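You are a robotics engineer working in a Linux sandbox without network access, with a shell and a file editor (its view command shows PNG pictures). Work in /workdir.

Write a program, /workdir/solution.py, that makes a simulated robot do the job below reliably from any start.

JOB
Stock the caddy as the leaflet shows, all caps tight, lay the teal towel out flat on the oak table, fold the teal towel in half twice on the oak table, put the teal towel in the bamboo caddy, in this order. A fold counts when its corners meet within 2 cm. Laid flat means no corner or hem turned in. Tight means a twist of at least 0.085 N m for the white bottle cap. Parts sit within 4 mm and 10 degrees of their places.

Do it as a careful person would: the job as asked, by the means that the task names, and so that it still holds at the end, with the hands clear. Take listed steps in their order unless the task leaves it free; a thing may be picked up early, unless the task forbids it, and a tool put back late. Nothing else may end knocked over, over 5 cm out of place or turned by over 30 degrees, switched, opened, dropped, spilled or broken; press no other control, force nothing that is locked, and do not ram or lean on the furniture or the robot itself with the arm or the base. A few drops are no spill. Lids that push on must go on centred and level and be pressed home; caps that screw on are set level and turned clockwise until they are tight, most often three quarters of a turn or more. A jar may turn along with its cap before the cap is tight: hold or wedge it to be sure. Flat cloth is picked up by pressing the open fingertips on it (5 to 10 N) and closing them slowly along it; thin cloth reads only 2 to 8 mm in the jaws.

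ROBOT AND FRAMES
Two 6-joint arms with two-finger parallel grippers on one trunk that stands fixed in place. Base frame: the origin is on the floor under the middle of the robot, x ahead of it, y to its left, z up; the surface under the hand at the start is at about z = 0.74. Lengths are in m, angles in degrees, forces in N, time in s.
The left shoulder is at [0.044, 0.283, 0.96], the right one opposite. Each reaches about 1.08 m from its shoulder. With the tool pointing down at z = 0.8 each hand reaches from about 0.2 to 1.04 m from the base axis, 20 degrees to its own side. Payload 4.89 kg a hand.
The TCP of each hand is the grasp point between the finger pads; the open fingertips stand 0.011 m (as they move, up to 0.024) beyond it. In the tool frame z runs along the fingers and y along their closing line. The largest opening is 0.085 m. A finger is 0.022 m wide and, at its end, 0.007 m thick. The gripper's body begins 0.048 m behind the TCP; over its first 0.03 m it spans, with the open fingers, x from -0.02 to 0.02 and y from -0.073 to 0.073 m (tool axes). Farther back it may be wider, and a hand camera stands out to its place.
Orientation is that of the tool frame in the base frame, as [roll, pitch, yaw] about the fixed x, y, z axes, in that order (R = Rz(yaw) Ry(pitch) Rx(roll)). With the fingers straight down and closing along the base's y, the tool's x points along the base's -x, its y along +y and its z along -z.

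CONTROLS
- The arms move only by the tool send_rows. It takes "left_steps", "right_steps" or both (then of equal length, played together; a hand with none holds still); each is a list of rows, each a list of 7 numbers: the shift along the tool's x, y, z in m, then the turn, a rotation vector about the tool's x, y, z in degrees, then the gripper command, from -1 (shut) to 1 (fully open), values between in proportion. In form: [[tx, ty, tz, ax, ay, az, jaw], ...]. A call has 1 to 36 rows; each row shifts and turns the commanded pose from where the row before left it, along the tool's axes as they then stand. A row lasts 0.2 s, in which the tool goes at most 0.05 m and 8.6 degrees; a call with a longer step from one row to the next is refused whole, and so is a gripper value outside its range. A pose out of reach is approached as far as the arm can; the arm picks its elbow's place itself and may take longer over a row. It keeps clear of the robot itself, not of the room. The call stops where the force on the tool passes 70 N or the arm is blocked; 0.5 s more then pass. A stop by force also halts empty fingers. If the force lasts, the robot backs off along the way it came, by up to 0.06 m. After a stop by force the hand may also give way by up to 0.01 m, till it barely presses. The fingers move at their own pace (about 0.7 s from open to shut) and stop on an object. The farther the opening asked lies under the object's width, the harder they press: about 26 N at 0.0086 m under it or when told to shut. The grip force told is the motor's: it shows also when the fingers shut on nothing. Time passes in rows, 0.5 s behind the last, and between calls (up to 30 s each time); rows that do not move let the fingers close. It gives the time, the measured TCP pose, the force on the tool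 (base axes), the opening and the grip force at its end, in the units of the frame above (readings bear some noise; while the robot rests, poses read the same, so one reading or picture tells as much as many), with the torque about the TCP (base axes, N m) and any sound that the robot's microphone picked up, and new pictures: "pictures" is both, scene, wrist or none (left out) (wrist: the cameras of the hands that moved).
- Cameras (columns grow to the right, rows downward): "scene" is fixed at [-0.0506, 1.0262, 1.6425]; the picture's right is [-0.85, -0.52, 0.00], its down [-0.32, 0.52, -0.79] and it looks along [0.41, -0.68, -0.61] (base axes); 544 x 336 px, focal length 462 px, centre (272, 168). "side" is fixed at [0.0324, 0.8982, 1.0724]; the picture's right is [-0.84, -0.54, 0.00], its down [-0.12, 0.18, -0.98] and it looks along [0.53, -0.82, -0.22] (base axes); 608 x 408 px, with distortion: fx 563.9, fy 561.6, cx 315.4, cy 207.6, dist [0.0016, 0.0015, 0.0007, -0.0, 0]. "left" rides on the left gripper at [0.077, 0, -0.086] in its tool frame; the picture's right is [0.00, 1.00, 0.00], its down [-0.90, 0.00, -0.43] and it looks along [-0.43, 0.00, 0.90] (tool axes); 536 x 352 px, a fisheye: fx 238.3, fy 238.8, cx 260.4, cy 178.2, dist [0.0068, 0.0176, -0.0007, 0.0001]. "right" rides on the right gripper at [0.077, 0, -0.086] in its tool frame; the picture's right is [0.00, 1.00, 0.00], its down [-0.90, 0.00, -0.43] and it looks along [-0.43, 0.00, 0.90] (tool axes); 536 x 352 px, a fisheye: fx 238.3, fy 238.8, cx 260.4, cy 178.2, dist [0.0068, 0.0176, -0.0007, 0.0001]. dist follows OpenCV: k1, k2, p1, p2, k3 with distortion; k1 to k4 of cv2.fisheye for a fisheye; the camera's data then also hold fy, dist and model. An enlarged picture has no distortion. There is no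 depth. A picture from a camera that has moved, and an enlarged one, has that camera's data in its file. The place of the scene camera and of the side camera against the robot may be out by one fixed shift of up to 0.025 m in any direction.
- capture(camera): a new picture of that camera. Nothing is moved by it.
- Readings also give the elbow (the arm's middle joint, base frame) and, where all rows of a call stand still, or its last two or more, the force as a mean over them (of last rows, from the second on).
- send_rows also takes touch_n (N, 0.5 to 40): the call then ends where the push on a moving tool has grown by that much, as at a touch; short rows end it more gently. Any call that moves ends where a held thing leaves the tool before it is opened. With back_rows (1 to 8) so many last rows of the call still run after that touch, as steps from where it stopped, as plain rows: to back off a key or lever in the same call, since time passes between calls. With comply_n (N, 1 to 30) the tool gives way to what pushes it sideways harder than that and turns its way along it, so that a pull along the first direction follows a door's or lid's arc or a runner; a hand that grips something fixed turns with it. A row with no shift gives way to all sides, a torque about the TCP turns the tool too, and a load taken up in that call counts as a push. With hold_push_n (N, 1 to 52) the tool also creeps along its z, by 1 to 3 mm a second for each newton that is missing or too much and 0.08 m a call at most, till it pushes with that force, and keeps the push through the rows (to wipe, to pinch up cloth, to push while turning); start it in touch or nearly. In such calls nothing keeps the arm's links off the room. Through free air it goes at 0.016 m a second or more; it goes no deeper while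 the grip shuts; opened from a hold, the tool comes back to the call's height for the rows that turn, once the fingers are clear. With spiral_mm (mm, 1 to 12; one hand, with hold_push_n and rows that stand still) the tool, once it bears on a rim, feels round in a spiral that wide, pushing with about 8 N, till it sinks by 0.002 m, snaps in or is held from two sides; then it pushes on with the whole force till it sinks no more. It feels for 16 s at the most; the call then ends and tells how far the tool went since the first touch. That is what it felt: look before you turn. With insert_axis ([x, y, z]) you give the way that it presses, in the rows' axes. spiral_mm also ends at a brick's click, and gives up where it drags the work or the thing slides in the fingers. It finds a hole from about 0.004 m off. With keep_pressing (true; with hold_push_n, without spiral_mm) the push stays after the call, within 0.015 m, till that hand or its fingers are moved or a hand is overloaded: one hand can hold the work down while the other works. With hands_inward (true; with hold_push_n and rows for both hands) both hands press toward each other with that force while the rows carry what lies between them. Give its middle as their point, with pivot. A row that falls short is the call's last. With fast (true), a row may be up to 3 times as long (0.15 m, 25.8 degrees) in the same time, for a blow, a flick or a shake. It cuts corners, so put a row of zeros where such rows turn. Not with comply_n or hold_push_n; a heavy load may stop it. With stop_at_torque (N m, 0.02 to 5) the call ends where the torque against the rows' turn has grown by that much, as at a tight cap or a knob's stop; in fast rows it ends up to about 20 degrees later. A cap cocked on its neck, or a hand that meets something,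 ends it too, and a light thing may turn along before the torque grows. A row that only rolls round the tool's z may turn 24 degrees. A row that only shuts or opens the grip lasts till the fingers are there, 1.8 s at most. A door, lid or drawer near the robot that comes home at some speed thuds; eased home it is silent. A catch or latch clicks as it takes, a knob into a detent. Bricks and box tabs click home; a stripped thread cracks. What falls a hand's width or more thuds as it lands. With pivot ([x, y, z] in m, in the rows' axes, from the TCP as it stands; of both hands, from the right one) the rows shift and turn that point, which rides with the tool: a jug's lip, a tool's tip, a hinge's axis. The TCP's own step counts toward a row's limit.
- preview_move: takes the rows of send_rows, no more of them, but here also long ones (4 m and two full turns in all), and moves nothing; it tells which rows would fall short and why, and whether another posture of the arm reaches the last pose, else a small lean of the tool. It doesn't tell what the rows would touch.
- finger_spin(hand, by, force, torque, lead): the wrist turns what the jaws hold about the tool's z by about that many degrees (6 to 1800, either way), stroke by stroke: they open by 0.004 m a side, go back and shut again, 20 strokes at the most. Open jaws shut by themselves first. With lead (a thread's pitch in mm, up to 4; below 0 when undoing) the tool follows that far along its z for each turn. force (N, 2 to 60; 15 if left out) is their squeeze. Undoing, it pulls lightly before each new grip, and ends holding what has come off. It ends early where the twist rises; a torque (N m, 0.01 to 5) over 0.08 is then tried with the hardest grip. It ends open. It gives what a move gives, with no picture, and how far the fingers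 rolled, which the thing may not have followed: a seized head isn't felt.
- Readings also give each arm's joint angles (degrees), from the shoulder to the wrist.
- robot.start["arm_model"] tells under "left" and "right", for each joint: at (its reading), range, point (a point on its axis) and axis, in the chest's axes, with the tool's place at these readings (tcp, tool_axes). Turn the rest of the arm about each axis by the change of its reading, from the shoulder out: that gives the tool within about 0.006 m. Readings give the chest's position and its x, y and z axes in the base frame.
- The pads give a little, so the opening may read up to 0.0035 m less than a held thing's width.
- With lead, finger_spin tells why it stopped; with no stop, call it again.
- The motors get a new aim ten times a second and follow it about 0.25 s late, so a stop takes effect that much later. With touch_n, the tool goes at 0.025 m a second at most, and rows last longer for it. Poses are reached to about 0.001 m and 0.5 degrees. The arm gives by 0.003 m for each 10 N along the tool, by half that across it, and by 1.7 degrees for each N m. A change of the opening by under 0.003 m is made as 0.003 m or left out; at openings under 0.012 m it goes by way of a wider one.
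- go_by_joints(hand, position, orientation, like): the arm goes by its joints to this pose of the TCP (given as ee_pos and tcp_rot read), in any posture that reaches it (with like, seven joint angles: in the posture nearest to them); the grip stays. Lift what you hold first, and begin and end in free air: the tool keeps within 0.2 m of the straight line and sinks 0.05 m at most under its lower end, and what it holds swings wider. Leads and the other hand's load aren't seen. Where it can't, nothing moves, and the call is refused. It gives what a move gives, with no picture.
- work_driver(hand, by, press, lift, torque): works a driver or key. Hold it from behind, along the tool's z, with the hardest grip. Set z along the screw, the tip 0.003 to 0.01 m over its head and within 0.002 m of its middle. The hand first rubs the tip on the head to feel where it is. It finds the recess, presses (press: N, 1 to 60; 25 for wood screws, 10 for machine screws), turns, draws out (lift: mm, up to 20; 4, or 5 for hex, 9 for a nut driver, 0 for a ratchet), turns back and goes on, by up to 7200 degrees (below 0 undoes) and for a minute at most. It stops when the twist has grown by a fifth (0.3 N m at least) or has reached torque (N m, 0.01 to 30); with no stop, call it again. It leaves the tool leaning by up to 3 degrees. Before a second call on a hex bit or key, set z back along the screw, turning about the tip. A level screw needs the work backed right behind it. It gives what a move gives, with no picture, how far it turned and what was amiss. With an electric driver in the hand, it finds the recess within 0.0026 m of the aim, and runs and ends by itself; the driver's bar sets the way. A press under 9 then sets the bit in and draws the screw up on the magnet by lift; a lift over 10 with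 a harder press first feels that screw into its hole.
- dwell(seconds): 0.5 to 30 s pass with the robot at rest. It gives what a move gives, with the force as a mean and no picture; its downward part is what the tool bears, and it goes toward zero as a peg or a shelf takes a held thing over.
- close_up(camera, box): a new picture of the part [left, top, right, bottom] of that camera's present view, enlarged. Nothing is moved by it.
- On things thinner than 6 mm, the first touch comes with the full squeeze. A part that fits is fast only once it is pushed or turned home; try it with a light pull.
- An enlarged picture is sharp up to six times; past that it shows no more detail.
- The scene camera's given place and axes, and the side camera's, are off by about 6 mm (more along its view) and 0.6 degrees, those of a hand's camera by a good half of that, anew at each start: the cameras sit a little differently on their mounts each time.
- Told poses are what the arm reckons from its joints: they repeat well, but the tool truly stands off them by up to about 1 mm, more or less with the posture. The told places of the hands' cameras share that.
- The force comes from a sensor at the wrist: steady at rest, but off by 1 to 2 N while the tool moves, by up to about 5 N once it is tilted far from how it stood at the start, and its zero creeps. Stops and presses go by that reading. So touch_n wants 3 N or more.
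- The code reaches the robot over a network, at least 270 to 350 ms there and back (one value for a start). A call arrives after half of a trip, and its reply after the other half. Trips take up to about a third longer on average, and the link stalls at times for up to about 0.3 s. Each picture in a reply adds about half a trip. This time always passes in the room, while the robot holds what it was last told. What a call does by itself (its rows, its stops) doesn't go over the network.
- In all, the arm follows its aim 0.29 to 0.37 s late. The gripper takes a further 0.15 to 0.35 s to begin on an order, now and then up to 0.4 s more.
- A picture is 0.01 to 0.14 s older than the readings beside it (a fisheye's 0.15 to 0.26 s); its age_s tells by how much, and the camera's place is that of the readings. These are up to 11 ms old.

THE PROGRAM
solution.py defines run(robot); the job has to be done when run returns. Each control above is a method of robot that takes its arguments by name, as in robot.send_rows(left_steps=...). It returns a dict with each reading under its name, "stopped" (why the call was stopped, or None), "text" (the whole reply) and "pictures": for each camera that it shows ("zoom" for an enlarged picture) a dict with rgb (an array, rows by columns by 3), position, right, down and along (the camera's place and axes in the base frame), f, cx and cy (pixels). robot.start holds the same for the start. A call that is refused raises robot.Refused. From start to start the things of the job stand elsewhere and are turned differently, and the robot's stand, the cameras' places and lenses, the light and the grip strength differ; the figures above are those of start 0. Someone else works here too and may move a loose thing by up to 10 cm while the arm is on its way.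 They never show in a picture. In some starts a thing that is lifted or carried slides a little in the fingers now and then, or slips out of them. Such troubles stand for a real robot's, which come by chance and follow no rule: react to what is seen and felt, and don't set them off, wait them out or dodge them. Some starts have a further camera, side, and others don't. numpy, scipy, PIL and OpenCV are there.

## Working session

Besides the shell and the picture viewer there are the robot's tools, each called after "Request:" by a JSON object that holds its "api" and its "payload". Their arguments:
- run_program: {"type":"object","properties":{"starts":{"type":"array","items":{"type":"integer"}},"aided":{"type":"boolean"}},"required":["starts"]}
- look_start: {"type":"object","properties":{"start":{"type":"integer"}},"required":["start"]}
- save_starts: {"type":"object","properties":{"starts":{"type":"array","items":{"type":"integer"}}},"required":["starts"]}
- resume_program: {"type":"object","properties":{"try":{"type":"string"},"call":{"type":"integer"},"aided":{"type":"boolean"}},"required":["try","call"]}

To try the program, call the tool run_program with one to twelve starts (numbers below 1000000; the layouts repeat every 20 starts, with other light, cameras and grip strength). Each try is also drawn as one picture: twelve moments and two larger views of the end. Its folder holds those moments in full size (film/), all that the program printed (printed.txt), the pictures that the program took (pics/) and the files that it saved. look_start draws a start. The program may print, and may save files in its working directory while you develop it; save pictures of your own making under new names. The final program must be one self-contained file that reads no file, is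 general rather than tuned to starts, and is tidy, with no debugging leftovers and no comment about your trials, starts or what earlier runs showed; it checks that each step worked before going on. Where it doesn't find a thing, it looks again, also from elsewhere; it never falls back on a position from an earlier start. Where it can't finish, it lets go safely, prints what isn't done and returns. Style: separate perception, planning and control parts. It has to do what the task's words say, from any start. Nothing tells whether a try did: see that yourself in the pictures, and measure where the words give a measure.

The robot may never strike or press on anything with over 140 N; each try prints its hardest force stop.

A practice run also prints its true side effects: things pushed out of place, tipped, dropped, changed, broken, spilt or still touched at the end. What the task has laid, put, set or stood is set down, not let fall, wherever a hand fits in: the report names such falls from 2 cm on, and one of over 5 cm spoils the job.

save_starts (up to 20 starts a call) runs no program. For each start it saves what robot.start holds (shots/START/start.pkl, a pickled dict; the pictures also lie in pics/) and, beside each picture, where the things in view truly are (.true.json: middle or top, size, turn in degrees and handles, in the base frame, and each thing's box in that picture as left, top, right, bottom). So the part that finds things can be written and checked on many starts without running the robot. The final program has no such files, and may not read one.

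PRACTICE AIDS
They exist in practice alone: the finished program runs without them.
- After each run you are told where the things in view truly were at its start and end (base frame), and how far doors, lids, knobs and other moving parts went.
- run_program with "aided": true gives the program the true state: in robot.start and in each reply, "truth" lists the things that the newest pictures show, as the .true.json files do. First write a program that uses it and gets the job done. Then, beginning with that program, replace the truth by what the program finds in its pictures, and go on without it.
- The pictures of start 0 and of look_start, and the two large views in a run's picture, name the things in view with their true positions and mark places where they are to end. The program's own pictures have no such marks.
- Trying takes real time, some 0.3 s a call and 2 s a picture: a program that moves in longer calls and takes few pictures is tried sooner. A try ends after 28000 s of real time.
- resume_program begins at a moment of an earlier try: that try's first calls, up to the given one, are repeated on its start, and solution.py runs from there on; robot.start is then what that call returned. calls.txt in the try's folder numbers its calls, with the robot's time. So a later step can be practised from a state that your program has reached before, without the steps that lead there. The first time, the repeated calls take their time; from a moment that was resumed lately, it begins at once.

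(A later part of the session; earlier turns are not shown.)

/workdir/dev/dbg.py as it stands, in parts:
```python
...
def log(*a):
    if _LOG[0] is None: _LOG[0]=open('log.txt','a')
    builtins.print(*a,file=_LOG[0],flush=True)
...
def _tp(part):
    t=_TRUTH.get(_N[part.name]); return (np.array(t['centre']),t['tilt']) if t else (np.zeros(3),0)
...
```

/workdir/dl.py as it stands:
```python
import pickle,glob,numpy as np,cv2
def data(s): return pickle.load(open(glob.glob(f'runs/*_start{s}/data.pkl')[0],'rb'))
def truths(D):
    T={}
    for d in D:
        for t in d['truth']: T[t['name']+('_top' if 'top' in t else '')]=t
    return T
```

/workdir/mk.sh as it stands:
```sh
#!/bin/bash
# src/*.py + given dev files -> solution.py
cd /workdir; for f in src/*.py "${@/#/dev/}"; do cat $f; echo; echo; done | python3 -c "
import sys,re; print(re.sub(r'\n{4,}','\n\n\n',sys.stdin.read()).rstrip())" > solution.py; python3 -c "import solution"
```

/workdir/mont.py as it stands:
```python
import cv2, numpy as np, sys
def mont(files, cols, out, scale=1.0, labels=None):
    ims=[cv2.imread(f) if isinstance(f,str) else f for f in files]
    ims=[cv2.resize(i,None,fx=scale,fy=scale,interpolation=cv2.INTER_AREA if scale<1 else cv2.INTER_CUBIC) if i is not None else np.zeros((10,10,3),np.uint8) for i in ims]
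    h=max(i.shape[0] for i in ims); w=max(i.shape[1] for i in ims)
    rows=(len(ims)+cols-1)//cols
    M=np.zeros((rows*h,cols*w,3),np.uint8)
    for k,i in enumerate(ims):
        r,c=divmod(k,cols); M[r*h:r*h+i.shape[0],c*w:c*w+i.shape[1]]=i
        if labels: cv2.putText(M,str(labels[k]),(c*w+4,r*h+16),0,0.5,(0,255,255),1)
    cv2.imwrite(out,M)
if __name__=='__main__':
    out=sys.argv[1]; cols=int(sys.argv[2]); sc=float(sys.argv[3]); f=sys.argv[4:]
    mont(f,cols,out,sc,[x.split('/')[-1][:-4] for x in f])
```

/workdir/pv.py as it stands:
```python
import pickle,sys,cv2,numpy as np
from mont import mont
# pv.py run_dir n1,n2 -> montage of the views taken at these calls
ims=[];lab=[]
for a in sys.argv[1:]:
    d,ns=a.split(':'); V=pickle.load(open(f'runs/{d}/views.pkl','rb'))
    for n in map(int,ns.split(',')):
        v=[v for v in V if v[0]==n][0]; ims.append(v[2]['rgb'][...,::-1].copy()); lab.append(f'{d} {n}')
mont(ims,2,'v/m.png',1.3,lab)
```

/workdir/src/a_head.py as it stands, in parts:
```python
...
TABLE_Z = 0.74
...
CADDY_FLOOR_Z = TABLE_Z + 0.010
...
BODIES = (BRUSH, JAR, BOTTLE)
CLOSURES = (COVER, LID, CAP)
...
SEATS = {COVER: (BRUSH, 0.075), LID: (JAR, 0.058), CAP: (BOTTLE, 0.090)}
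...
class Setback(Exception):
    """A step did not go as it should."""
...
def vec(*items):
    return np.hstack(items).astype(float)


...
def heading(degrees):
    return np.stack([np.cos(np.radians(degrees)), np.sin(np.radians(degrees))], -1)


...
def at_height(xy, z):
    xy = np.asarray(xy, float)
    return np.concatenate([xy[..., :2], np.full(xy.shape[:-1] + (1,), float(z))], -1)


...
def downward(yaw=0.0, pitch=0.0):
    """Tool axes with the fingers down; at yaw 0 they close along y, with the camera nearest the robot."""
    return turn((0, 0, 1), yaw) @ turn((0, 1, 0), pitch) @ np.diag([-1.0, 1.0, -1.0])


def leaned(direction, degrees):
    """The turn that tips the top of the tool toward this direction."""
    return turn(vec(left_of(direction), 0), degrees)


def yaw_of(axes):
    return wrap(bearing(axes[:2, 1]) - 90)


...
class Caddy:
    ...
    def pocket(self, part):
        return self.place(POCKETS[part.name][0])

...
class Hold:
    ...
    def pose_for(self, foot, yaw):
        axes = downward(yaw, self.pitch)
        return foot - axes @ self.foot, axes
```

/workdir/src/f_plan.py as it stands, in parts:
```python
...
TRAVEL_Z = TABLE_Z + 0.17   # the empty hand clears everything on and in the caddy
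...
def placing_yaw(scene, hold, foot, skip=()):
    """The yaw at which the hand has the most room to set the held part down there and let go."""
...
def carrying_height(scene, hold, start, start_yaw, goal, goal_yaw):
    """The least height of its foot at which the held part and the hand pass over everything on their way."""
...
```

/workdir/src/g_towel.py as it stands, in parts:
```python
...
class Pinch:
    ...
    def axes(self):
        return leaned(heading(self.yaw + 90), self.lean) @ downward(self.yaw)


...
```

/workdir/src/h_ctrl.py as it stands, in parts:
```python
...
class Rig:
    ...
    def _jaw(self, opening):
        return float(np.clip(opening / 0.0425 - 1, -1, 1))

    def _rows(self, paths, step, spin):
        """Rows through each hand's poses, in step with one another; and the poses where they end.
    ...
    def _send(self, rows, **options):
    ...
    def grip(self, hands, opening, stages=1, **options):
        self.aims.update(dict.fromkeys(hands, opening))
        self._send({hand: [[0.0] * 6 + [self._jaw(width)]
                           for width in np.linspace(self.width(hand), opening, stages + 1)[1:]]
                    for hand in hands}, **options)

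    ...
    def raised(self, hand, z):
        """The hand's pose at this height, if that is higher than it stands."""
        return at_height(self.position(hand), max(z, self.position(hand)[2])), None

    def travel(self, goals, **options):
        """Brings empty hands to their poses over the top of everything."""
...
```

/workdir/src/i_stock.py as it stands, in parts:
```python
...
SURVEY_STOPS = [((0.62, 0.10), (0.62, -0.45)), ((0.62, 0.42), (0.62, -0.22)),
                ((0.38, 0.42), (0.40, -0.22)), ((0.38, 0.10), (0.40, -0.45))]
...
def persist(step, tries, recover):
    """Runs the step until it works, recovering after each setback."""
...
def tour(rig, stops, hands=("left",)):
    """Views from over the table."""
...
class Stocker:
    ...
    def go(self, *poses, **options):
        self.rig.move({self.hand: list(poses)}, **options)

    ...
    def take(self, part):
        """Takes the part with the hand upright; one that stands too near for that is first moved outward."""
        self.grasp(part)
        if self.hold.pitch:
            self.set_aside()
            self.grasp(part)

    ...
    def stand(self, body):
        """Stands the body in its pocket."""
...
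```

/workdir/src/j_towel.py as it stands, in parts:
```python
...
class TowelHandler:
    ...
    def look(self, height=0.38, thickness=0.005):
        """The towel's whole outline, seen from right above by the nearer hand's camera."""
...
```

View /workdir/v/m.png

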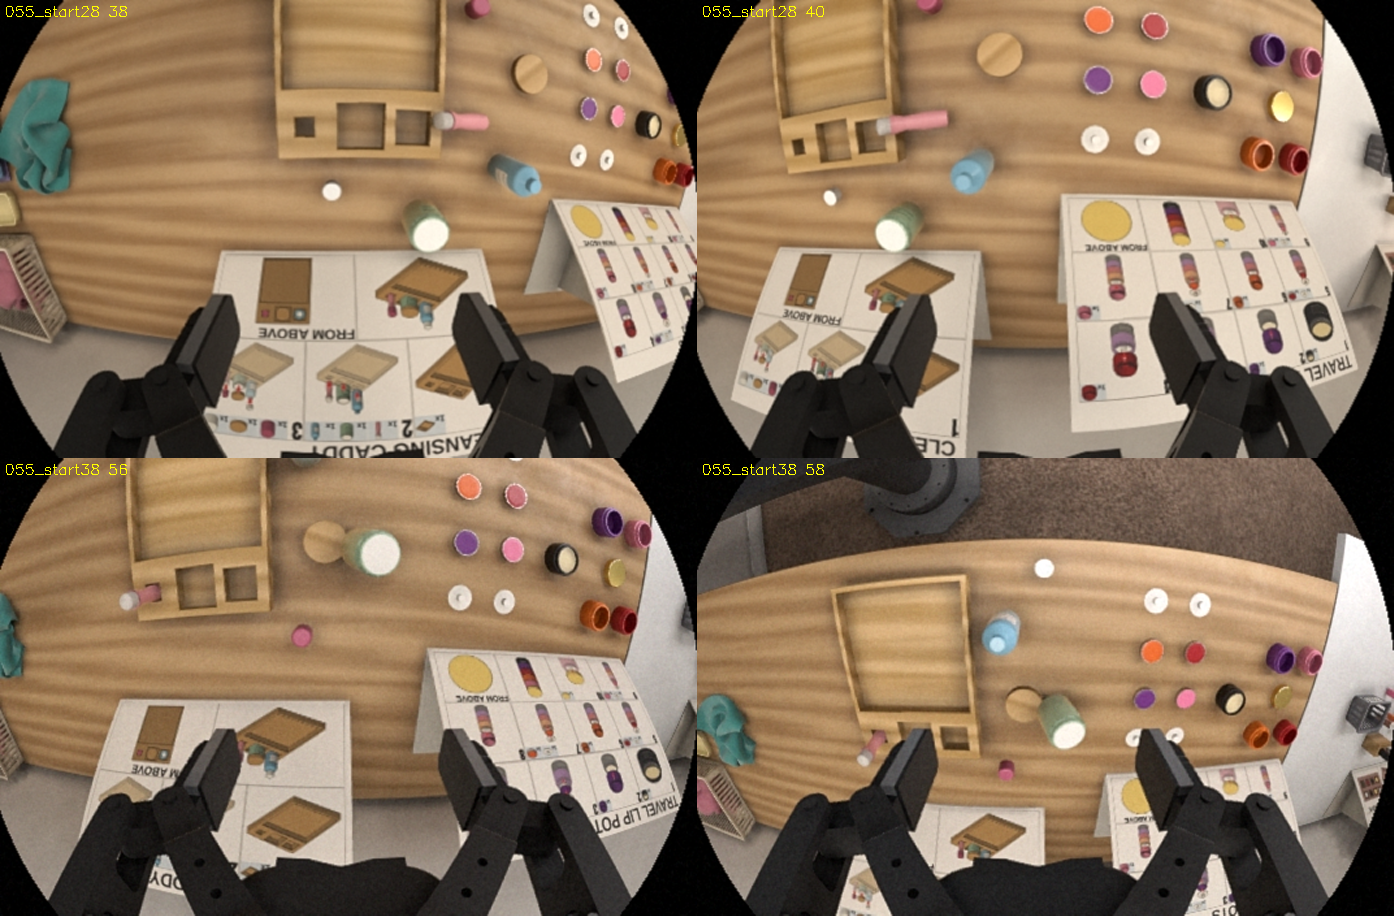

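```bash
cd /workdir && grep -B3 -A22 "STOP.*held thing left" runs/025_start32/log.txt | sed -E 's/ +/ /g' | cut -c1-150 | grep -v "look\| r \[" | head -50; grep END runs/025_start32/log.txt; echo; grep -B4 -A22 "STOP.*held thing left" runs/026_start32/log.txt | sed -E 's/ +/ /g' | cut -c1-150 | grep -v "look\| r \["; grep END runs/026_start32/log.txt; ls -d runs/02[5-9]* runs/038* | wc -l; for r in 024 025 026 027 028 029 038 055; do echo -n "$r: "; ls -d runs/${r}_* 2>/dev/null | sed 's/.*start//' | tr '\n' ' '; echo; done
```

```text
 HOLD bottle in [-0.4 -0. 68.2] fit [-0.3 0. 68.1] p0.0 centre [-0.3 0. 17.1] true [-0.1 -0.5 17.2] 0 like 0.79
 CARRY 0.790
77 t135 l [0.4296 0.5162 0.8574] y0 F[0.7, 0.2, -1.1] T0.01 w0.0418 g41.5 
78 t136 l [0.4498 0.4504 0.8586] y-34 F[0.3, 0.6, 0.2] T0.0 w0.0191 g41.6 STOP:stopped in row 5 (left hand): the held thing left the tool; the command
PRINT setback: stopped in row 5 (left hand): the held thing left the tool; the commanded pose is now the measured one
== recover
79 t138 l [0.4497 0.4505 0.8587] y-34 F[0.5, 0.3, 0.4] T0.0 w0.0392 g0.0 
80 t140 l [0.4496 0.4502 0.9302] y-34 F[0.0, -0.1, 0.1] T-0.01 w0.0392 g0.1 
 SEARCH bottle 4 [('0.86', [0.446, 0.485]), ('0.39', [0.437, 0.485])]
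== stand bottle
 GRASP (np.float64(0.0), 0)
90 t161 l [0.4455 0.4846 0.9202] y-0 F[0.1, -0.4, 0.7] T0.02 w0.0662 g0.0 
 PART bottle [0.446 0.4843 0.74 ] moved 0.0005 err [1. 0.3] like 0.8333454957785378
92 t163 l [0.4458 0.4842 0.8773] y0 F[0.4, -0.5, 1.1] T0.02 w0.0662 g0.1 
 PART bottle [0.446 0.4839 0.74 ] moved 0.0005 err [ 1. -0.1] like 0.8596969716843336
94 t168 l [0.4459 0.4838 0.8086] y0 F[-0.1, 0.3, 1.4] T0.02 w0.0662 g0.1 touch_n=5 
--
 HOLD bottle in [ 0.4 -0. 68.8] fit [ 0.5 0. 67.4] p0.0 centre [ 0.5 0. 16.4] true [ 1. 0.2 17.8] 0 like 0.79
 CARRY 0.790
97 t173 l [0.4467 0.4845 0.8584] y0 F[0.0, -0.2, 0.5] T-0.02 w0.0302 g0.0 STOP:stopped in row 3 (left hand): the held thing left the tool; the command
PRINT setback: stopped in row 3 (left hand): the held thing left the tool; the commanded pose is now the measured one
== recover
98 t175 l [0.4467 0.4845 0.8583] y0 F[0.2, 0.0, 0.5] T-0.01 w0.05 g0.1 
99 t176 l [0.4467 0.4844 0.9298] y0 F[0.0, -0.5, 0.2] T0.03 w0.05 g0.0 
 SEARCH bottle 4 [('0.87', [0.446, 0.488]), ('0.49', [0.439, 0.485])]
== stand bottle
 GRASP (np.float64(0.0), 0)
109 t197 l [0.4444 0.4878 0.9193] y0 F[-0.6, -0.6, 0.6] T0.0 w0.0659 g0.0 
 PART bottle [0.4464 0.4872 0.74 ] moved 0.0009 err [0.4 0.2] like 0.841737164018501
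111 t199 l [0.4469 0.4876 0.8777] y-0 F[0.4, 0.6, 1.3] T0.02 w0.0659 g0.1 
 PART bottle [0.4465 0.4873 0.74 ] moved 0.0002 err [0.5 0.3] like 0.8503741228000761
113 t204 l [0.4461 0.4876 0.8084] y-0 F[0.4, -0.3, 0.2] T0.04 w0.0659 g0.1 touch_n=5 
END micellar water bottle [0.482, 0.341, 0.801] 0 [0.75, 0.852]
END cotton pad jar [0.483, 0.276, 0.783] 0 [0.75, 0.816]
END face brush [0.484, 0.103, 0.787] 2 [0.74, 0.835]
END white bottle cap [0.605, 0.467, 0.749] 0 [0.74, 0.758]
END bamboo jar lid [0.601, 0.276, 0.747] 0 [0.74, 0.754]
END brush cover [0.485, 0.103, 0.829] 2 [0.815, 0.843]

 HOLD cover in [ 0.3 0. 29.9] fit [-0.5 0. 30.1] p0.0 centre [-0.5 0. 16.6] true [ 0.4 -0.4 16.9] 0 like 0.88
 CARRY 0.869
106 t193 l [0.556 0.4965 0.8991] y0 F[0.2, -0.4, 0.2] T0.01 w0.0277 g42.1 
107 t195 l [0.5473 0.4082 0.8984] y0 F[0.2, -0.1, 0.4] T0.03 w0.0 g33.6 STOP:stopped in row 4 (left hand): the held thing left the tool; the commanded
PRINT setback: stopped in row 4 (left hand): the held thing left the tool; the commanded pose is now the measured one
== recover
108 t197 l [0.5474 0.4084 0.8984] y0 F[-0.1, 0.2, 0.3] T0.03 w0.0202 g0.1 
109 t198 l [0.5473 0.4081 0.9303] y0 F[-0.5, -0.3, -0.2] T0.0 w0.0202 g0.0 
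 SEARCH cover 4 [('0.87', [0.579, 0.573]), ('0.49', [0.423, 0.715])]
== push_on cover
 GRASP (np.float64(37.5), 0)
119 t219 l [0.5789 0.5734 0.9201] y37 F[0.3, 0.4, 0.3] T0.02 w0.0526 g0.1 
 PART cover [0.5786 0.5723 0.74 ] moved 0.0006 err [0.6 0.3] like 0.802233026291831
121 t222 l [0.5794 0.5727 0.8032] y38 F[-0.3, 0.0, 0.8] T0.02 w0.0526 g0.1 
 PART cover [0.579 0.5724 0.74 ] moved 0.0004 err [1. 0.4] like 0.7546770907839155
123 t225 l [0.5786 0.5724 0.7699] y38 F[0.5, 0.3, 0.6] T0.02 w0.0526 g0.1 touch_n=5 
END micellar water bottle [0.485, 0.446, 0.791] 0 [0.74, 0.842]
END cotton pad jar [0.484, 0.275, 0.783] 0 [0.75, 0.816]
END face brush [0.484, 0.206, 0.797] 0 [0.75, 0.844]
END white bottle cap [0.485, 0.446, 0.839] 0 [0.83, 0.848]
END bamboo jar lid [0.484, 0.275, 0.815] 0 [0.808, 0.822]
END brush cover [0.484, 0.206, 0.839] 0 [0.825, 0.852]
36
024: 20 21 22 23 24 25 26 27 28 29 
025: 30 32 34 37 38 39 
026: 30 31 32 33 34 35 36 37 
027: 35 
028: 35 
029: 30 31 33 40 41 42 43 44 
038: 20 21 24 25 27 29 30 32 33 34 37 39 
055: 20 22 23 24 25 26 28 30 31 35 36 38 
```

```bash
cd /workdir && cat ev.py | head -60; grep -h "SLIDE" runs/055_*/log.txt | awk '{print $2,$3}' | sort | uniq -c | sort -k2,2 -k3n | head -40; grep -H "moved" runs/055_*/log.txt runs/038_*/log.txt | awk '{for(i=1;i<=NF;i++) if($i=="moved" && $(i+1)>0.006) print $1,$3,$(i+1)}'
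```

```text
import time,sys,pickle
from dl import *
exec(open('src/a_head.py').read()+open('src/b_see.py').read()+open('src/c_parts.py').read()+open('src/d_table.py').read())
np.set_printoptions(precision=2,suppress=True,linewidth=170)
_data=data
def data(s):
    D=_data(s); nom=vec(0.077,0,-0.0863)
    Rc=np.array([[0,1,0],[-0.9026,0,-0.4305],[-0.4305,0,0.9026]]).T
    for h in('left','right'):
        ds=[d for d in D if d['hand']==h]
        for d in ds: d['R']=picture_axes(d['pic'])@Rc.T
        sh=np.mean([d['pic']['position']-d['R']@nom-d['pos'] for d in ds],0)
        for d in ds: d['pos']=d['pic']['position']-d['R']@nom-sh
    return D
def mount(D,h):
    d=[d for d in D if d['hand']==h][0]; return Mount(d['pic'],d['pos'])
def views(D,hand,tags,mount):
    return [View(d['pic'],d['pos'],d['R'],d['w'],mount) for d in D if d['hand']==hand and d['tag'].split()[0] in tags]
NAMES={'brush':'face brush','jar':'cotton pad jar','bottle':'micellar water bottle','cover':'brush cover','lid':'bamboo jar lid','cap':'white bottle cap'}

def calibrated(s):
    D=data(s); M=pickle.load(open('mounts.pkl','rb')); m=mount(D,'left'); m.error=M[s][0]; return D,truths(D),m,Caddy(M[s][2],M[s][3])
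def overlay(v,part,foot,size=420,pad=1.15):
    p,n=part_edges(part,foot,v.position); px=v.project(p); lo,hi=px.min(0),px.max(0); c=(lo+hi)/2; k=size/((hi-lo).max()*pad)
    im=cv2.warpAffine(v.picture['rgb'][...,::-1],np.array([[k,0,size/2-k*c[0]],[0,k,size/2-k*c[1]]]),(size,size),flags=cv2.INTER_CUBIC)
    for q,ok in zip(px,v.sees(p)): cv2.circle(im,tuple(np.rint((q-c)*k+size/2).astype(int)),1,(0,0,255) if ok else (255,255,0),-1)
    return im
     10 bottle 0.0
     11 brush 0.0
     10 cap 0.0
     10 cover 0.0
     10 jar 0.0
     12 lid 0.0
runs/055_start22/log.txt: cover 0.0650
runs/055_start24/log.txt: lid 0.0687
runs/055_start25/log.txt: cover 0.0634
runs/055_start26/log.txt: cover inf
runs/055_start36/log.txt: cap 0.0939
runs/038_start20/log.txt: jar 0.0919
runs/038_start21/log.txt: jar inf
runs/038_start27/log.txt: lid inf
runs/038_start32/log.txt: cover 0.0614
runs/038_start39/log.txt: cap 0.0715
```

```bash
cd /workdir && cat > dev/xd.py <<'E'
import random
def _drop(s, part, share, pitch):
    rig, sc = s.rig, s.scene
    s.take(part)
    if part in BODIES:
        goal = vec(sc.caddy.pocket(part), CADDY_FLOOR_Z); yaw = placing_yaw(sc, s.hold, goal)
    else:
        body, seat = SEATS[part]; foot = vec(sc.caddy.pocket(body), CADDY_FLOOR_Z)
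        yaw = placing_yaw(sc, s.hold, foot + vec(0, 0, seat), skip=(body,)); goal = foot + vec(0.03 * heading(yaw), body.height + 0.01)
    start, y0 = s.held_foot, yaw_of(rig.axes('left'))
    h = carrying_height(sc, s.hold, start, y0, goal, yaw) + (0.02 if pitch else 0)
    s.go(s.hold.pose_for(at_height(start, h), y0), step=0.025)
    p, ax = s.hold.pose_for(at_height(goal, h), yaw)
    rows = rig._rows({'left': [(p, leaned(heading(yaw), pitch) @ ax)]}, 0.03, 8)[0]['left']
    k = int(share * len(rows))
    for r in rows[k:]: r[6] = rig._jaw(min(part.grip_width + 0.03, 0.085))
    rig.aims['left'] = min(part.grip_width + 0.03, 0.085)
    rig._send({'left': rows + [[0] * 6 + [rows[-1][6]]] * 3})
    s.hold = None
    s.go(rig.raised('left', TRAVEL_Z + 0.04))
    n0 = rig.robot.n
    views = tour(rig, SURVEY_STOPS)
    c, tilt = _tp(part)
    up = tilt < 3 and abs(c[2] - TABLE_Z - part.height / 2) < 0.002
    log('DROP', part.name, 'share %.2f pitch %d h %.3f' % (share, pitch, h), 'from', start[:2], 'to', goal[:2], '->', c, tilt, 'UP' if up else '')
    if not up and c[2] > 0.7 and 0.3 < c[0] < 0.8:
        for y in (-90, 0, 90):
            rig.travel({'left': (vec(c[:2] + np.random.uniform(-.005, .005, 2), TRAVEL_Z), downward(y))}, opening=0.085, settle=1)
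            rig.look('left')
    log('VIEWS', part.name, n0, rig.robot.n)
    _pickle.dump((sc, part.name), open('scene%d.pkl' % n0, 'wb')) if 0 else None
    _SC[n0] = dict(part=part.name, last=rig.robot.n, caddy=(sc.caddy.middle, sc.caddy.yaw), feet={p.name: f for p, f in sc.feet.items()}, up=up,
                   table={k: v for k, v in sc.table.__dict__.items() if k != 'grid'}, towel=sc.towel)
    _pickle.dump(_SC, open('drops.pkl', 'wb'))
    if up: sc.feet[part] = at_height(c, TABLE_Z)
    return up
_SC = {}
def _stock(s):
    seed = int(s.scene.caddy.middle.sum() * 1e5); random.seed(seed); closures_only = seed % 2
    if closures_only:
        for body in BODIES: persist(lambda: s.stand(body), 4, s.recover)
    for part in (CLOSURES if closures_only else BODIES + CLOSURES):
        for k in range(3 if closures_only else 2):
            try:
                if not _drop(s, part, random.uniform(0.1, 0.9) if k == 0 else random.uniform(0.5, 0.9), 0 if k == 0 or (closures_only and k == 1) else 45): break
            except Setback as e:
                log('setback', e); s.rig.grip(['left'], 0.085); s.hold = None; break
    s.recover = lambda: None
    raise Setback('experiment over')
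Stocker.stock = _stock
E
./mk.sh dbg.py xd.py && echo built
```

```text
built
```

Request:
{"api": "run_program", "payload": {"starts": [20,21,22,24,27,29,33,37], "aided": true}}

```text
start 20: the program ran to its end; ended at 281 s after 150 calls; force stops 0; side effects: none; picture: runs/056_start20/film.png
truly, at the start (base frame, m): micellar water bottle middle [0.655, 0.315, 0.791], turned -21.0 degrees; cotton pad jar middle [0.704, 0.429, 0.773], turned -92.0 degrees; face brush middle [0.652, 0.24, 0.787], turned -131.0 degrees; white bottle cap middle [0.651, 0.1, 0.749], turned -39.0 degrees; bamboo jar lid middle [0.537, 0.36, 0.747], turned -105.0 degrees; brush cover middle [0.341, 0.321, 0.753], turned -180.0 degrees; teal towel middle [0.502, -0.344, 0.758], its own corners [[0.534, -0.282, 0.743], [0.533, -0.4, 0.743], [0.441, -0.49, 0.743], [0.466, -0.247, 0.743]], 40% lying open; oak table top [0.588, 0.03, 0.74], turned -90.0 degrees; bamboo caddy top [0.388, 0.175, 0.75], turned -90.0 degrees; leaflet middle [0.807, 0.152, 0.873], turned -89.0 degrees; dust cover middle [0.553, 0.545, 0.745], turned -90.0 degrees; bamboo caddy middle [0.428, 0.175, 0.756], turned -90.0 degrees; purple colour pan middle [0.473, 0.545, 0.745], turned -90.0 degrees; dust cover middle [0.553, 0.62, 0.745], turned -90.0 degrees; leaflet middle [0.727, 0.71, 0.873], turned -90.0 degrees
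truly, at the end (base frame, m): micellar water bottle middle [0.66, 0.306, 0.791], turned -27.0 degrees; cotton pad jar middle [0.752, 0.434, 0.768], turned -148.0 degrees; face brush middle [0.655, 0.131, 0.752], turned -37.0 degrees; white bottle cap middle [0.661, 0.094, 0.749], turned -41.0 degrees; bamboo jar lid middle [0.554, 0.241, 0.779], turned -104.0 degrees; brush cover middle [0.387, 0.277, 0.785], turned 171.0 degrees; teal towel middle [0.502, -0.344, 0.758], its own corners [[0.534, -0.282, 0.743], [0.533, -0.4, 0.743], [0.441, -0.49, 0.743], [0.466, -0.247, 0.743]], 40% lying open; oak table top [0.588, 0.03, 0.74], turned -90.0 degrees; bamboo caddy top [0.388, 0.175, 0.75], turned -90.0 degrees; hair claw middle [0.468, -0.63, 0.792], turned -20.0 degrees; purple colour pan middle [0.473, 0.545, 0.745], turned -90.0 degrees; orange colour pan middle [0.393, 0.545, 0.745], turned -90.0 degrees; cream pot middle [0.358, -0.64, 0.785], turned -90.0 degrees; dust cover middle [0.553, 0.545, 0.745], turned -90.0 degrees; dust cover middle [0.318, 0.545, 0.745], turned -90.0 degrees; pink colour pan middle [0.473, 0.62, 0.745], turned -90.0 degrees
not done: stock the caddy; lay the towel flat, fold it twice and put it in the caddy (experiment over)

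start 21: the program ran to its end; ended at 413 s after 222 calls; force stops 0; side effects: none; picture: runs/056_start21/film.png
truly, at the start (base frame, m): micellar water bottle middle [0.674, 0.394, 0.791], turned 44.0 degrees; cotton pad jar middle [0.508, 0.339, 0.773], turned -162.0 degrees; face brush middle [0.599, 0.128, 0.787], turned 10.0 degrees; white bottle cap middle [0.445, 0.274, 0.749], turned 81.0 degrees; bamboo jar lid middle [0.63, 0.015, 0.747], turned -172.0 degrees; brush cover middle [0.594, 0.261, 0.753], turned -71.0 degrees; teal towel middle [0.587, -0.405, 0.758], its own corners [[0.606, -0.329, 0.743], [0.616, -0.456, 0.743], [0.547, -0.552, 0.77], [0.553, -0.312, 0.743]], 37% lying open; oak table top [0.588, -0.02, 0.74], turned -90.0 degrees; bamboo caddy top [0.367, 0.104, 0.75], turned -86.0 degrees; bamboo caddy middle [0.407, 0.106, 0.756], turned -86.0 degrees; leaflet middle [0.812, 0.083, 0.873], turned -90.0 degrees; dust cover middle [0.553, 0.495, 0.745], turned -90.0 degrees; purple colour pan middle [0.473, 0.495, 0.745], turned -90.0 degrees
truly, at the end (base frame, m): micellar water bottle middle [0.578, 0.319, 0.761], turned 13.0 degrees; cotton pad jar middle [0.409, 0.159, 0.778], turned -86.0 degrees; face brush middle [0.693, 0.113, 0.752], turned -164.0 degrees; white bottle cap middle [0.513, 0.206, 0.781], turned 74.0 degrees; bamboo jar lid middle [0.634, 0.006, 0.747], turned -173.0 degrees; brush cover middle [0.645, 0.063, 0.753], turned -123.0 degrees; teal towel middle [0.587, -0.405, 0.758], its own corners [[0.606, -0.329, 0.743], [0.616, -0.456, 0.743], [0.547, -0.552, 0.77], [0.553, -0.312, 0.743]], 37% lying open; oak table top [0.588, -0.02, 0.74], turned -90.0 degrees; bamboo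 caddy top [0.367, 0.104, 0.75], turned -86.0 degrees; purple colour pan middle [0.473, 0.495, 0.745], turned -90.0 degrees; orange colour pan middle [0.393, 0.495, 0.745], turned -90.0 degrees; dust cover middle [0.553, 0.495, 0.745], turned -90.0 degrees; pink colour pan middle [0.473, 0.57, 0.745], turned -90.0 degrees; dust cover middle [0.318, 0.495, 0.745], turned -90.0 degrees; red colour pan middle [0.393, 0.57, 0.745], turned -90.0 degrees; hair claw middle [0.468, -0.68, 0.792], turned -20.0 degrees
not done: stock the caddy; lay the towel flat, fold it twice and put it in the caddy (experiment over)

start 22: the program ran to its end; ended at 383 s after 206 calls; force stops 0; side effects: none; picture: runs/056_start22/film.png
truly, at the start (base frame, m): micellar water bottle middle [0.416, 0.35, 0.791], turned 89.0 degrees; cotton pad jar middle [0.379, 0.436, 0.773], turned -20.0 degrees; face brush middle [0.724, 0.352, 0.787], turned -5.0 degrees; white bottle cap middle [0.47, 0.431, 0.749], turned 93.0 degrees; bamboo jar lid middle [0.606, 0.446, 0.747], turned 156.0 degrees; brush cover middle [0.667, 0.223, 0.753], turned -99.0 degrees; teal towel middle [0.608, -0.428, 0.761], its own corners [[0.632, -0.336, 0.743], [0.667, -0.448, 0.743], [0.651, -0.488, 0.754], [0.537, -0.365, 0.743]], 34% lying open; oak table top [0.638, 0.03, 0.74], turned -90.0 degrees; bamboo caddy top [0.438, 0.175, 0.75], turned -90.0 degrees; leaflet middle [0.864, 0.184, 0.873], turned -90.0 degrees; bamboo caddy middle [0.478, 0.175, 0.756], turned -90.0 degrees; dust cover middle [0.603, 0.545, 0.745], turned -90.0 degrees; purple colour pan middle [0.523, 0.545, 0.745], turned -90.0 degrees; dust cover middle [0.603, 0.62, 0.745], turned -90.0 degrees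; orange colour pan middle [0.443, 0.545, 0.745], turned -90.0 degrees; pink colour pan middle [0.523, 0.62, 0.745], turned -90.0 degrees
truly, at the end (base frame, m): micellar water bottle middle [0.582, 0.242, 0.801], turned -2.0 degrees; cotton pad jar middle [0.582, 0.175, 0.783], turned -73.0 degrees; face brush middle [0.583, 0.106, 0.797], turned -6.0 degrees; white bottle cap middle [0.595, 0.276, 0.781], turned 158.0 degrees; bamboo jar lid middle [0.589, 0.182, 0.819], turned 66.0 degrees; brush cover middle [0.613, 0.107, 0.785], turned -102.0 degrees; teal towel middle [0.608, -0.428, 0.761], its own corners [[0.632, -0.336, 0.743], [0.667, -0.448, 0.743], [0.651, -0.488, 0.754], [0.537, -0.365, 0.743]], 34% lying open; oak table top [0.638, 0.03, 0.74], turned -90.0 degrees; bamboo caddy top [0.438, 0.175, 0.75], turned -90.0 degrees; hair claw middle [0.518, -0.63, 0.792], turned -20.0 degrees; cream pot middle [0.408, -0.64, 0.785], turned -90.0 degrees; orange colour pan middle [0.443, 0.545, 0.745], turned -90.0 degrees; purple colour pan middle [0.523, 0.545, 0.745], turned -90.0 degrees; dust cover middle [0.368, 0.545, 0.745], turned -90.0 degrees; red colour pan middle [0.443, 0.62, 0.745], turned -90.0 degrees; dust cover middle [0.603, 0.545, 0.745], turned -90.0 degrees
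not done: stock the caddy; lay the towel flat, fold it twice and put it in the caddy (experiment over)

start 24: the program ran to its end; ended at 350 s after 184 calls; force stops 0; side effects: none; picture: runs/056_start24/film.png
truly, at the start (base frame, m): micellar water bottle middle [0.486, 0.394, 0.791], turned 164.0 degrees; cotton pad jar middle [0.496, 0.274, 0.773], turned -118.0 degrees; face brush middle [0.57, 0.281, 0.787], turned 118.0 degrees; white bottle cap middle [0.371, 0.276, 0.749], turned 45.0 degrees; bamboo jar lid middle [0.586, 0.38, 0.747], turned -142.0 degrees; brush cover middle [0.674, 0.131, 0.753], turned -154.0 degrees; teal towel middle [0.573, -0.402, 0.759], its own corners [[0.589, -0.326, 0.743], [0.619, -0.45, 0.743], [0.557, -0.569, 0.745], [0.522, -0.328, 0.743]], 40% lying open; oak table top [0.638, -0.02, 0.74], turned -90.0 degrees; bamboo caddy top [0.5, 0.017, 0.75], turned -6.0 degrees; leaflet middle [0.844, 0.08, 0.873], turned -86.0 degrees; dust cover middle [0.603, 0.495, 0.745], turned -90.0 degrees; bamboo caddy middle [0.505, 0.057, 0.756], turned -6.0 degrees; purple colour pan middle [0.523, 0.495, 0.745], turned -90.0 degrees; dust cover middle [0.603, 0.57, 0.745], turned -90.0 degrees; orange colour pan middle [0.443, 0.495, 0.745], turned -90.0 degrees; pink colour pan middle [0.523, 0.57, 0.745], turned -90.0 degrees
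truly, at the end (base frame, m): micellar water bottle middle [0.465, 0.266, 0.791], turned 161.0 degrees; cotton pad jar middle [0.487, 0.187, 0.805], turned -173.0 degrees; face brush middle [0.716, 0.274, 0.752], turned -159.0 degrees; white bottle cap middle [0.436, 0.197, 0.781], turned 105.0 degrees; bamboo jar lid middle [0.58, 0.213, 0.769], turned 153.0 degrees; brush cover middle [0.668, 0.135, 0.753], turned -28.0 degrees; teal towel middle [0.573, -0.402, 0.759], its own corners [[0.589, -0.326, 0.743], [0.619, -0.45, 0.743], [0.557, -0.569, 0.745], [0.522, -0.328, 0.743]], 40% lying open; oak table top [0.638, -0.02, 0.74], turned -90.0 degrees; bamboo caddy top [0.5, 0.017, 0.75], turned -6.0 degrees; orange colour pan middle [0.443, 0.495, 0.745], turned -90.0 degrees; purple colour pan middle [0.523, 0.495, 0.745], turned -90.0 degrees; dust cover middle [0.368, 0.495, 0.745], turned -90.0 degrees; red colour pan middle [0.443, 0.57, 0.745], turned -90.0 degrees; pink colour pan middle [0.523, 0.57, 0.745], turned -90.0 degrees; dust cover middle [0.603, 0.495, 0.745], turned -90.0 degrees; dust cover middle [0.368, 0.57, 0.745], turned -90.0 degrees
not done: stock the caddy; lay the towel flat, fold it twice and put it in the caddy (experiment over)

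start 27: the program ran to its end; ended at 292 s after 160 calls; force stops 0; side effects: spa cover on the floor; picture: runs/056_start27/film.png
truly, at the start (base frame, m): micellar water bottle middle [0.408, 0.305, 0.791], turned -96.0 degrees; cotton pad jar middle [0.523, 0.337, 0.773], turned 180.0 degrees; face brush middle [0.493, -0.061, 0.787], turned -169.0 degrees; white bottle cap middle [0.627, 0.257, 0.749], turned 180.0 degrees; bamboo jar lid middle [0.311, 0.314, 0.747], turned -150.0 degrees; brush cover middle [0.482, 0.412, 0.753], turned 77.0 degrees; teal towel middle [0.58, -0.429, 0.758], its own corners [[0.595, -0.346, 0.743], [0.63, -0.472, 0.742], [0.569, -0.591, 0.758], [0.541, -0.359, 0.743]], 39% lying open; oak table top [0.588, -0.02, 0.74], turned -90.0 degrees; bamboo caddy top [0.388, 0.125, 0.75], turned -90.0 degrees; leaflet middle [0.78, 0.205, 0.873], turned -95.0 degrees; bamboo caddy middle [0.428, 0.125, 0.756], turned -90.0 degrees; dust cover middle [0.553, 0.495, 0.745], turned -90.0 degrees; purple colour pan middle [0.473, 0.495, 0.745], turned -90.0 degrees
truly, at the end (base frame, m): micellar water bottle middle [0.532, 0.192, 0.801], turned 174.0 degrees; cotton pad jar middle [0.532, 0.125, 0.783], turned -90.0 degrees; face brush middle [0.534, 0.055, 0.797], turned -169.0 degrees; white bottle cap middle [0.565, 0.194, 0.781], turned -173.0 degrees; bamboo jar lid middle [0.409, 0.153, 0.757], turned 77.0 degrees; brush cover middle [0.108, 0.373, 0.013], turned -20.0 degrees; teal towel middle [0.58, -0.429, 0.758], its own corners [[0.595, -0.346, 0.743], [0.63, -0.472, 0.742], [0.569, -0.591, 0.758], [0.541, -0.359, 0.743]], 39% lying open; oak table top [0.588, -0.02, 0.74], turned -90.0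 degrees; bamboo caddy top [0.388, 0.125, 0.75], turned -90.0 degrees; purple colour pan middle [0.473, 0.495, 0.745], turned -90.0 degrees; orange colour pan middle [0.393, 0.495, 0.745], turned -90.0 degrees; dust cover middle [0.553, 0.495, 0.745], turned -90.0 degrees; pink colour pan middle [0.473, 0.57, 0.745], turned -90.0 degrees; dust cover middle [0.318, 0.495, 0.745], turned -90.0 degrees; red colour pan middle [0.393, 0.57, 0.745], turned -90.0 degrees; hair claw middle [0.468, -0.68, 0.792], turned -20.0 degrees
not done: stock the caddy; lay the towel flat, fold it twice and put it in the caddy (experiment over)

start 29: the program ran to its end; ended at 374 s after 194 calls; force stops 0; side effects: none; picture: runs/056_start29/film.png
truly, at the start (base frame, m): micellar water bottle middle [0.326, 0.535, 0.791], turned 147.0 degrees; cotton pad jar middle [0.565, 0.067, 0.773], turned 163.0 degrees; face brush middle [0.491, 0.446, 0.787], turned 22.0 degrees; white bottle cap middle [0.411, 0.519, 0.749], turned 2.0 degrees; bamboo jar lid middle [0.531, 0.554, 0.747], turned 61.0 degrees; brush cover middle [0.615, 0.331, 0.753], turned -70.0 degrees; teal towel middle [0.531, -0.326, 0.76], its own corners [[0.543, -0.241, 0.743], [0.578, -0.367, 0.742], [0.569, -0.405, 0.782], [0.444, -0.23, 0.743]], 34% lying open; oak table top [0.588, 0.13, 0.74], turned -90.0 degrees; bamboo caddy top [0.388, 0.275, 0.75], turned -90.0 degrees; bamboo caddy middle [0.428, 0.275, 0.756], turned -90.0 degrees; leaflet middle [0.82, 0.349, 0.873], turned -90.0 degrees; dust cover middle [0.553, 0.645, 0.745], turned -90.0 degrees; purple colour pan middle [0.473, 0.645, 0.745], turned -90.0 degrees; orange colour pan middle [0.393, 0.645, 0.745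], turned -90.0 degrees
truly, at the end (base frame, m): micellar water bottle middle [0.532, 0.341, 0.801], turned 57.0 degrees; cotton pad jar middle [0.532, 0.274, 0.783], turned 74.0 degrees; face brush middle [0.534, 0.205, 0.797], turned 22.0 degrees; white bottle cap middle [0.544, 0.414, 0.752], turned 56.0 degrees; bamboo jar lid middle [0.532, 0.266, 0.82], turned -30.0 degrees; brush cover middle [0.592, 0.271, 0.753], turned -150.0 degrees; teal towel middle [0.531, -0.326, 0.76], its own corners [[0.543, -0.241, 0.743], [0.578, -0.367, 0.742], [0.569, -0.405, 0.782], [0.444, -0.23, 0.743]], 34% lying open; oak table top [0.588, 0.13, 0.74], turned -90.0 degrees; bamboo caddy top [0.388, 0.275, 0.75], turned -90.0 degrees; hair claw middle [0.468, -0.53, 0.792], turned -20.0 degrees; cream pot middle [0.358, -0.54, 0.785], turned -90.0 degrees; folded blue shorts middle [0.419, -0.595, 0.764], turned -89.0 degrees; folded purple shorts middle [0.411, -0.598, 0.748], turned -91.0 degrees; bamboo caddy middle [0.428, 0.275, 0.756], turned -90.0 degrees; yellow dish middle [0.623, -0.52, 0.751], turned -90.0 degrees; purple colour pan middle [0.473, 0.645, 0.745], turned -90.0 degrees
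not done: stock the caddy; lay the towel flat, fold it twice and put it in the caddy (experiment over)

start 33: the program ran to its end; ended at 421 s after 214 calls; force stops 0; side effects: none; picture: runs/056_start33/film.png
truly, at the start (base frame, m): micellar water bottle middle [0.375, 0.412, 0.791], turned -90.0 degrees; cotton pad jar middle [0.524, 0.446, 0.773], turned -149.0 degrees; face brush middle [0.66, 0.207, 0.787], turned -68.0 degrees; white bottle cap middle [0.715, 0.348, 0.749], turned -73.0 degrees; bamboo jar lid middle [0.685, 0.417, 0.747], turned 91.0 degrees; brush cover middle [0.727, 0.283, 0.753], turned 7.0 degrees; teal towel middle [0.599, -0.371, 0.759], its own corners [[0.597, -0.296, 0.743], [0.652, -0.407, 0.742], [0.651, -0.484, 0.782], [0.472, -0.309, 0.744]], 37% lying open; oak table top [0.638, 0.08, 0.74], turned -90.0 degrees; bamboo caddy top [0.438, 0.225, 0.75], turned -90.0 degrees; bamboo caddy middle [0.478, 0.225, 0.756], turned -90.0 degrees; leaflet middle [0.86, 0.273, 0.873], turned -91.0 degrees; purple colour pan middle [0.523, 0.595, 0.745], turned -90.0 degrees; orange colour pan middle [0.443, 0.595, 0.745], turned -90.0 degrees; dust cover middle [0.603, 0.595, 0.745], turned -90.0 degrees
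truly, at the end (base frame, m): micellar water bottle middle [0.486, 0.288, 0.771], turned -63.0 degrees; cotton pad jar middle [0.581, 0.226, 0.791], turned 178.0 degrees; face brush middle [0.72, 0.205, 0.752], turned -133.0 degrees; white bottle cap middle [0.616, 0.26, 0.781], turned 48.0 degrees; bamboo jar lid middle [0.634, 0.322, 0.764], turned 102.0 degrees; brush cover middle [0.665, 0.214, 0.753], turned -147.0 degrees; teal towel middle [0.599, -0.371, 0.759], its own corners [[0.597, -0.296, 0.743], [0.652, -0.407, 0.742], [0.651, -0.484, 0.782], [0.472, -0.309, 0.744]], 37% lying open; oak table top [0.638, 0.08, 0.74], turned -90.0 degrees; bamboo caddy top [0.438, 0.225, 0.75], turned -90.0 degrees; hair claw middle [0.518, -0.58, 0.792], turned -20.0 degrees; cream pot middle [0.408, -0.59, 0.785], turned -90.0 degrees; folded blue shorts middle [0.469, -0.645, 0.764], turned -89.0 degrees; folded purple shorts middle [0.461, -0.648, 0.748], turned -91.0 degrees; orange colour pan middle [0.443, 0.595, 0.745], turned -90.0 degrees; purple colour pan middle [0.523, 0.595, 0.745], turned -90.0 degrees; bamboo caddy middle [0.478, 0.225, 0.756], turned -90.0 degrees
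not done: stock the caddy; lay the towel flat, fold it twice and put it in the caddy (experiment over)

start 37: the program ran to its end; ended at 423 s after 231 calls; force stops 0; side effects: none; picture: runs/056_start37/film.png
truly, at the start (base frame, m): micellar water bottle middle [0.257, 0.282, 0.791], turned 112.0 degrees; cotton pad jar middle [0.365, 0.334, 0.773], turned 167.0 degrees; face brush middle [0.621, 0.024, 0.787], turned -167.0 degrees; white bottle cap middle [0.614, 0.223, 0.749], turned 100.0 degrees; bamboo jar lid middle [0.606, 0.364, 0.747], turned 9.0 degrees; brush cover middle [0.612, 0.087, 0.753], turned -84.0 degrees; teal towel middle [0.463, -0.459, 0.759], its own corners [[0.498, -0.397, 0.743], [0.487, -0.521, 0.742], [0.44, -0.585, 0.776], [0.422, -0.372, 0.743]], 38% lying open; oak table top [0.538, -0.02, 0.74], turned -90.0 degrees; bamboo caddy top [0.433, 0.007, 0.75], turned 8.0 degrees; leaflet middle [0.767, 0.12, 0.873], turned -90.0 degrees; bamboo caddy middle [0.427, 0.047, 0.756], turned 8.0 degrees; dust cover middle [0.503, 0.495, 0.745], turned -90.0 degrees; purple colour pan middle [0.423, 0.495, 0.745], turned -90.0 degrees
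truly, at the end (base frame, m): micellar water bottle middle [0.303, 0.261, 0.761], turned -172.0 degrees; cotton pad jar middle [0.415, 0.147, 0.789], turned -175.0 degrees; face brush middle [0.545, 0.112, 0.773], turned -106.0 degrees; white bottle cap middle [0.336, 0.149, 0.759], turned 157.0 degrees; bamboo jar lid middle [0.465, 0.175, 0.779], turned 9.0 degrees; brush cover middle [0.51, 0.167, 0.785], turned -73.0 degrees; teal towel middle [0.463, -0.459, 0.759], its own corners [[0.498, -0.397, 0.743], [0.487, -0.521, 0.742], [0.44, -0.585, 0.776], [0.422, -0.372, 0.743]], 38% lying open; oak table top [0.538, -0.02, 0.74], turned -90.0 degrees; bamboo caddy top [0.433, 0.007, 0.75], turned 8.0 degrees; purple colour pan middle [0.423, 0.495, 0.745], turned -90.0 degrees; dust cover middle [0.503, 0.495, 0.745], turned -90.0 degrees; orange colour pan middle [0.343, 0.495, 0.745], turned -90.0 degrees; pink colour pan middle [0.423, 0.57, 0.745], turned -90.0 degrees; dust cover middle [0.503, 0.57, 0.745], turned -90.0 degrees; hair claw middle [0.418, -0.68, 0.792], turned -20.0 degrees; red colour pan middle [0.343, 0.57, 0.745], turned -90.0 degrees
not done: stock the caddy; lay the towel flat, fold it twice and put it in the caddy (experiment over)
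```

```bash
cd /workdir; for d in runs/056_*; do echo ${d#*start}; grep -h "^DROP\|^setback" $d/log.txt | sed -E 's/ +/ /g; s/from .* to \[[^]]*\]//; s/share //; s/pitch /p/' ; done
```

```text
20
DROP brush 0.19 p0 h 0.790  -> [0.654 0.131 0.752] 89 
DROP jar 0.30 p0 h 0.860  -> [0.752 0.434 0.768] 90 
setback stopped in row 2 (left hand): the held thing left the tool; the commanded pose is now the measured one
DROP cover 0.12 p0 h 0.869  -> [0.387 0.277 0.785] 0 
DROP lid 0.66 p0 h 0.842  -> [0.554 0.241 0.779] 0 
setback the fingers met something on the way to the cap
21
DROP brush 0.47 p0 h 0.790  -> [0.569 0.089 0.787] 0 UP
DROP brush 0.88 p45 h 0.810  -> [0.693 0.113 0.752] 89 
DROP jar 0.31 p0 h 0.790  -> [0.509 0.271 0.773] 0 UP
DROP jar 0.77 p45 h 0.810  -> [0.409 0.159 0.778] 90 
DROP bottle 0.47 p0 h 0.790  -> [0.578 0.319 0.761] 90 
DROP cover 0.13 p0 h 0.869  -> [0.601 0.12 0.753] 0 UP
DROP cover 0.62 p45 h 0.889  -> [0.645 0.063 0.753] 180 
setback the fingers met something on the way to the lid
DROP cap 0.66 p0 h 0.875  -> [0.513 0.206 0.781] 0 
22
DROP cover 0.34 p0 h 0.869  -> [0.643 0.172 0.753] 0 UP
DROP cover 0.75 p0 h 0.869  -> [0.613 0.107 0.785] 0 
DROP lid 0.12 p0 h 0.867  -> [0.602 0.391 0.747] 0 UP
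DROP lid 0.84 p0 h 0.867  -> [0.589 0.182 0.819] 20 
DROP cap 0.55 p0 h 0.875  -> [0.592 0.318 0.749] 0 UP
DROP cap 0.57 p0 h 0.875  -> [0.595 0.276 0.781] 0 
24
DROP brush 0.26 p0 h 0.790  -> [0.592 0.22 0.772] 62 
DROP jar 0.62 p0 h 0.790  -> [0.485 0.194 0.805] 0 
DROP bottle 0.52 p0 h 0.790  -> [0.465 0.266 0.791] 0 UP
setback the fingers met something on the way to the bottle
DROP cover 0.38 p0 h 0.869  -> [0.64 0.176 0.753] 90 
DROP lid 0.56 p0 h 0.842  -> [0.58 0.213 0.769] 90 
DROP cap 0.82 p0 h 0.875  -> [0.436 0.197 0.781] 180 
27
DROP cover 0.56 p0 h 0.869  -> [0.108 0.373 0.013] 90 
DROP lid 0.58 p0 h 0.867  -> [0.409 0.153 0.757] 180 
DROP cap 0.86 p0 h 0.875  -> [0.565 0.194 0.781] 0 
29
DROP cover 0.42 p0 h 0.869  -> [0.592 0.271 0.753] 90 
DROP lid 0.85 p0 h 0.867  -> [0.532 0.266 0.82 ] 19 
DROP cap 0.63 p0 h 0.875  -> [0.488 0.416 0.749] 0 UP
DROP cap 0.59 p0 h 0.875  -> [0.553 0.407 0.749] 0 UP
DROP cap 0.74 p45 h 0.895  -> [0.544 0.414 0.752] 89 
33
DROP brush 0.23 p0 h 0.790  -> [0.635 0.194 0.787] 0 UP
DROP brush 0.77 p45 h 0.810  -> [0.721 0.206 0.752] 89 
DROP jar 0.63 p0 h 0.790  -> [0.581 0.226 0.791] 147 
DROP bottle 0.41 p0 h 0.790  -> [0.472 0.357 0.791] 0 UP
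DROP bottle 0.71 p45 h 0.810  -> [0.486 0.288 0.771] 90 
DROP cover 0.28 p0 h 0.869  -> [0.665 0.214 0.753] 90 
DROP lid 0.57 p0 h 0.842  -> [0.632 0.319 0.765] 45 
DROP cap 0.57 p0 h 0.875  -> [0.616 0.26 0.781] 180 
37
DROP brush 0.29 p0 h 0.790  -> [0.544 0.112 0.773] 60 
DROP jar 0.72 p0 h 0.790  -> [0.415 0.147 0.789] 62 
DROP bottle 0.44 p0 h 0.790  -> [0.349 0.218 0.791] 0 UP
DROP bottle 0.55 p45 h 0.810  -> [0.303 0.261 0.761] 90 
DROP cover 0.82 p0 h 0.869  -> [0.506 0.167 0.786] 0 
DROP lid 0.85 p0 h 0.842  -> [0.465 0.175 0.779] 0 
DROP cap 0.12 p0 h 0.875  -> [0.553 0.204 0.749] 0 UP
DROP cap 0.74 p45 h 0.895  -> [0.336 0.149 0.759] 0 
```

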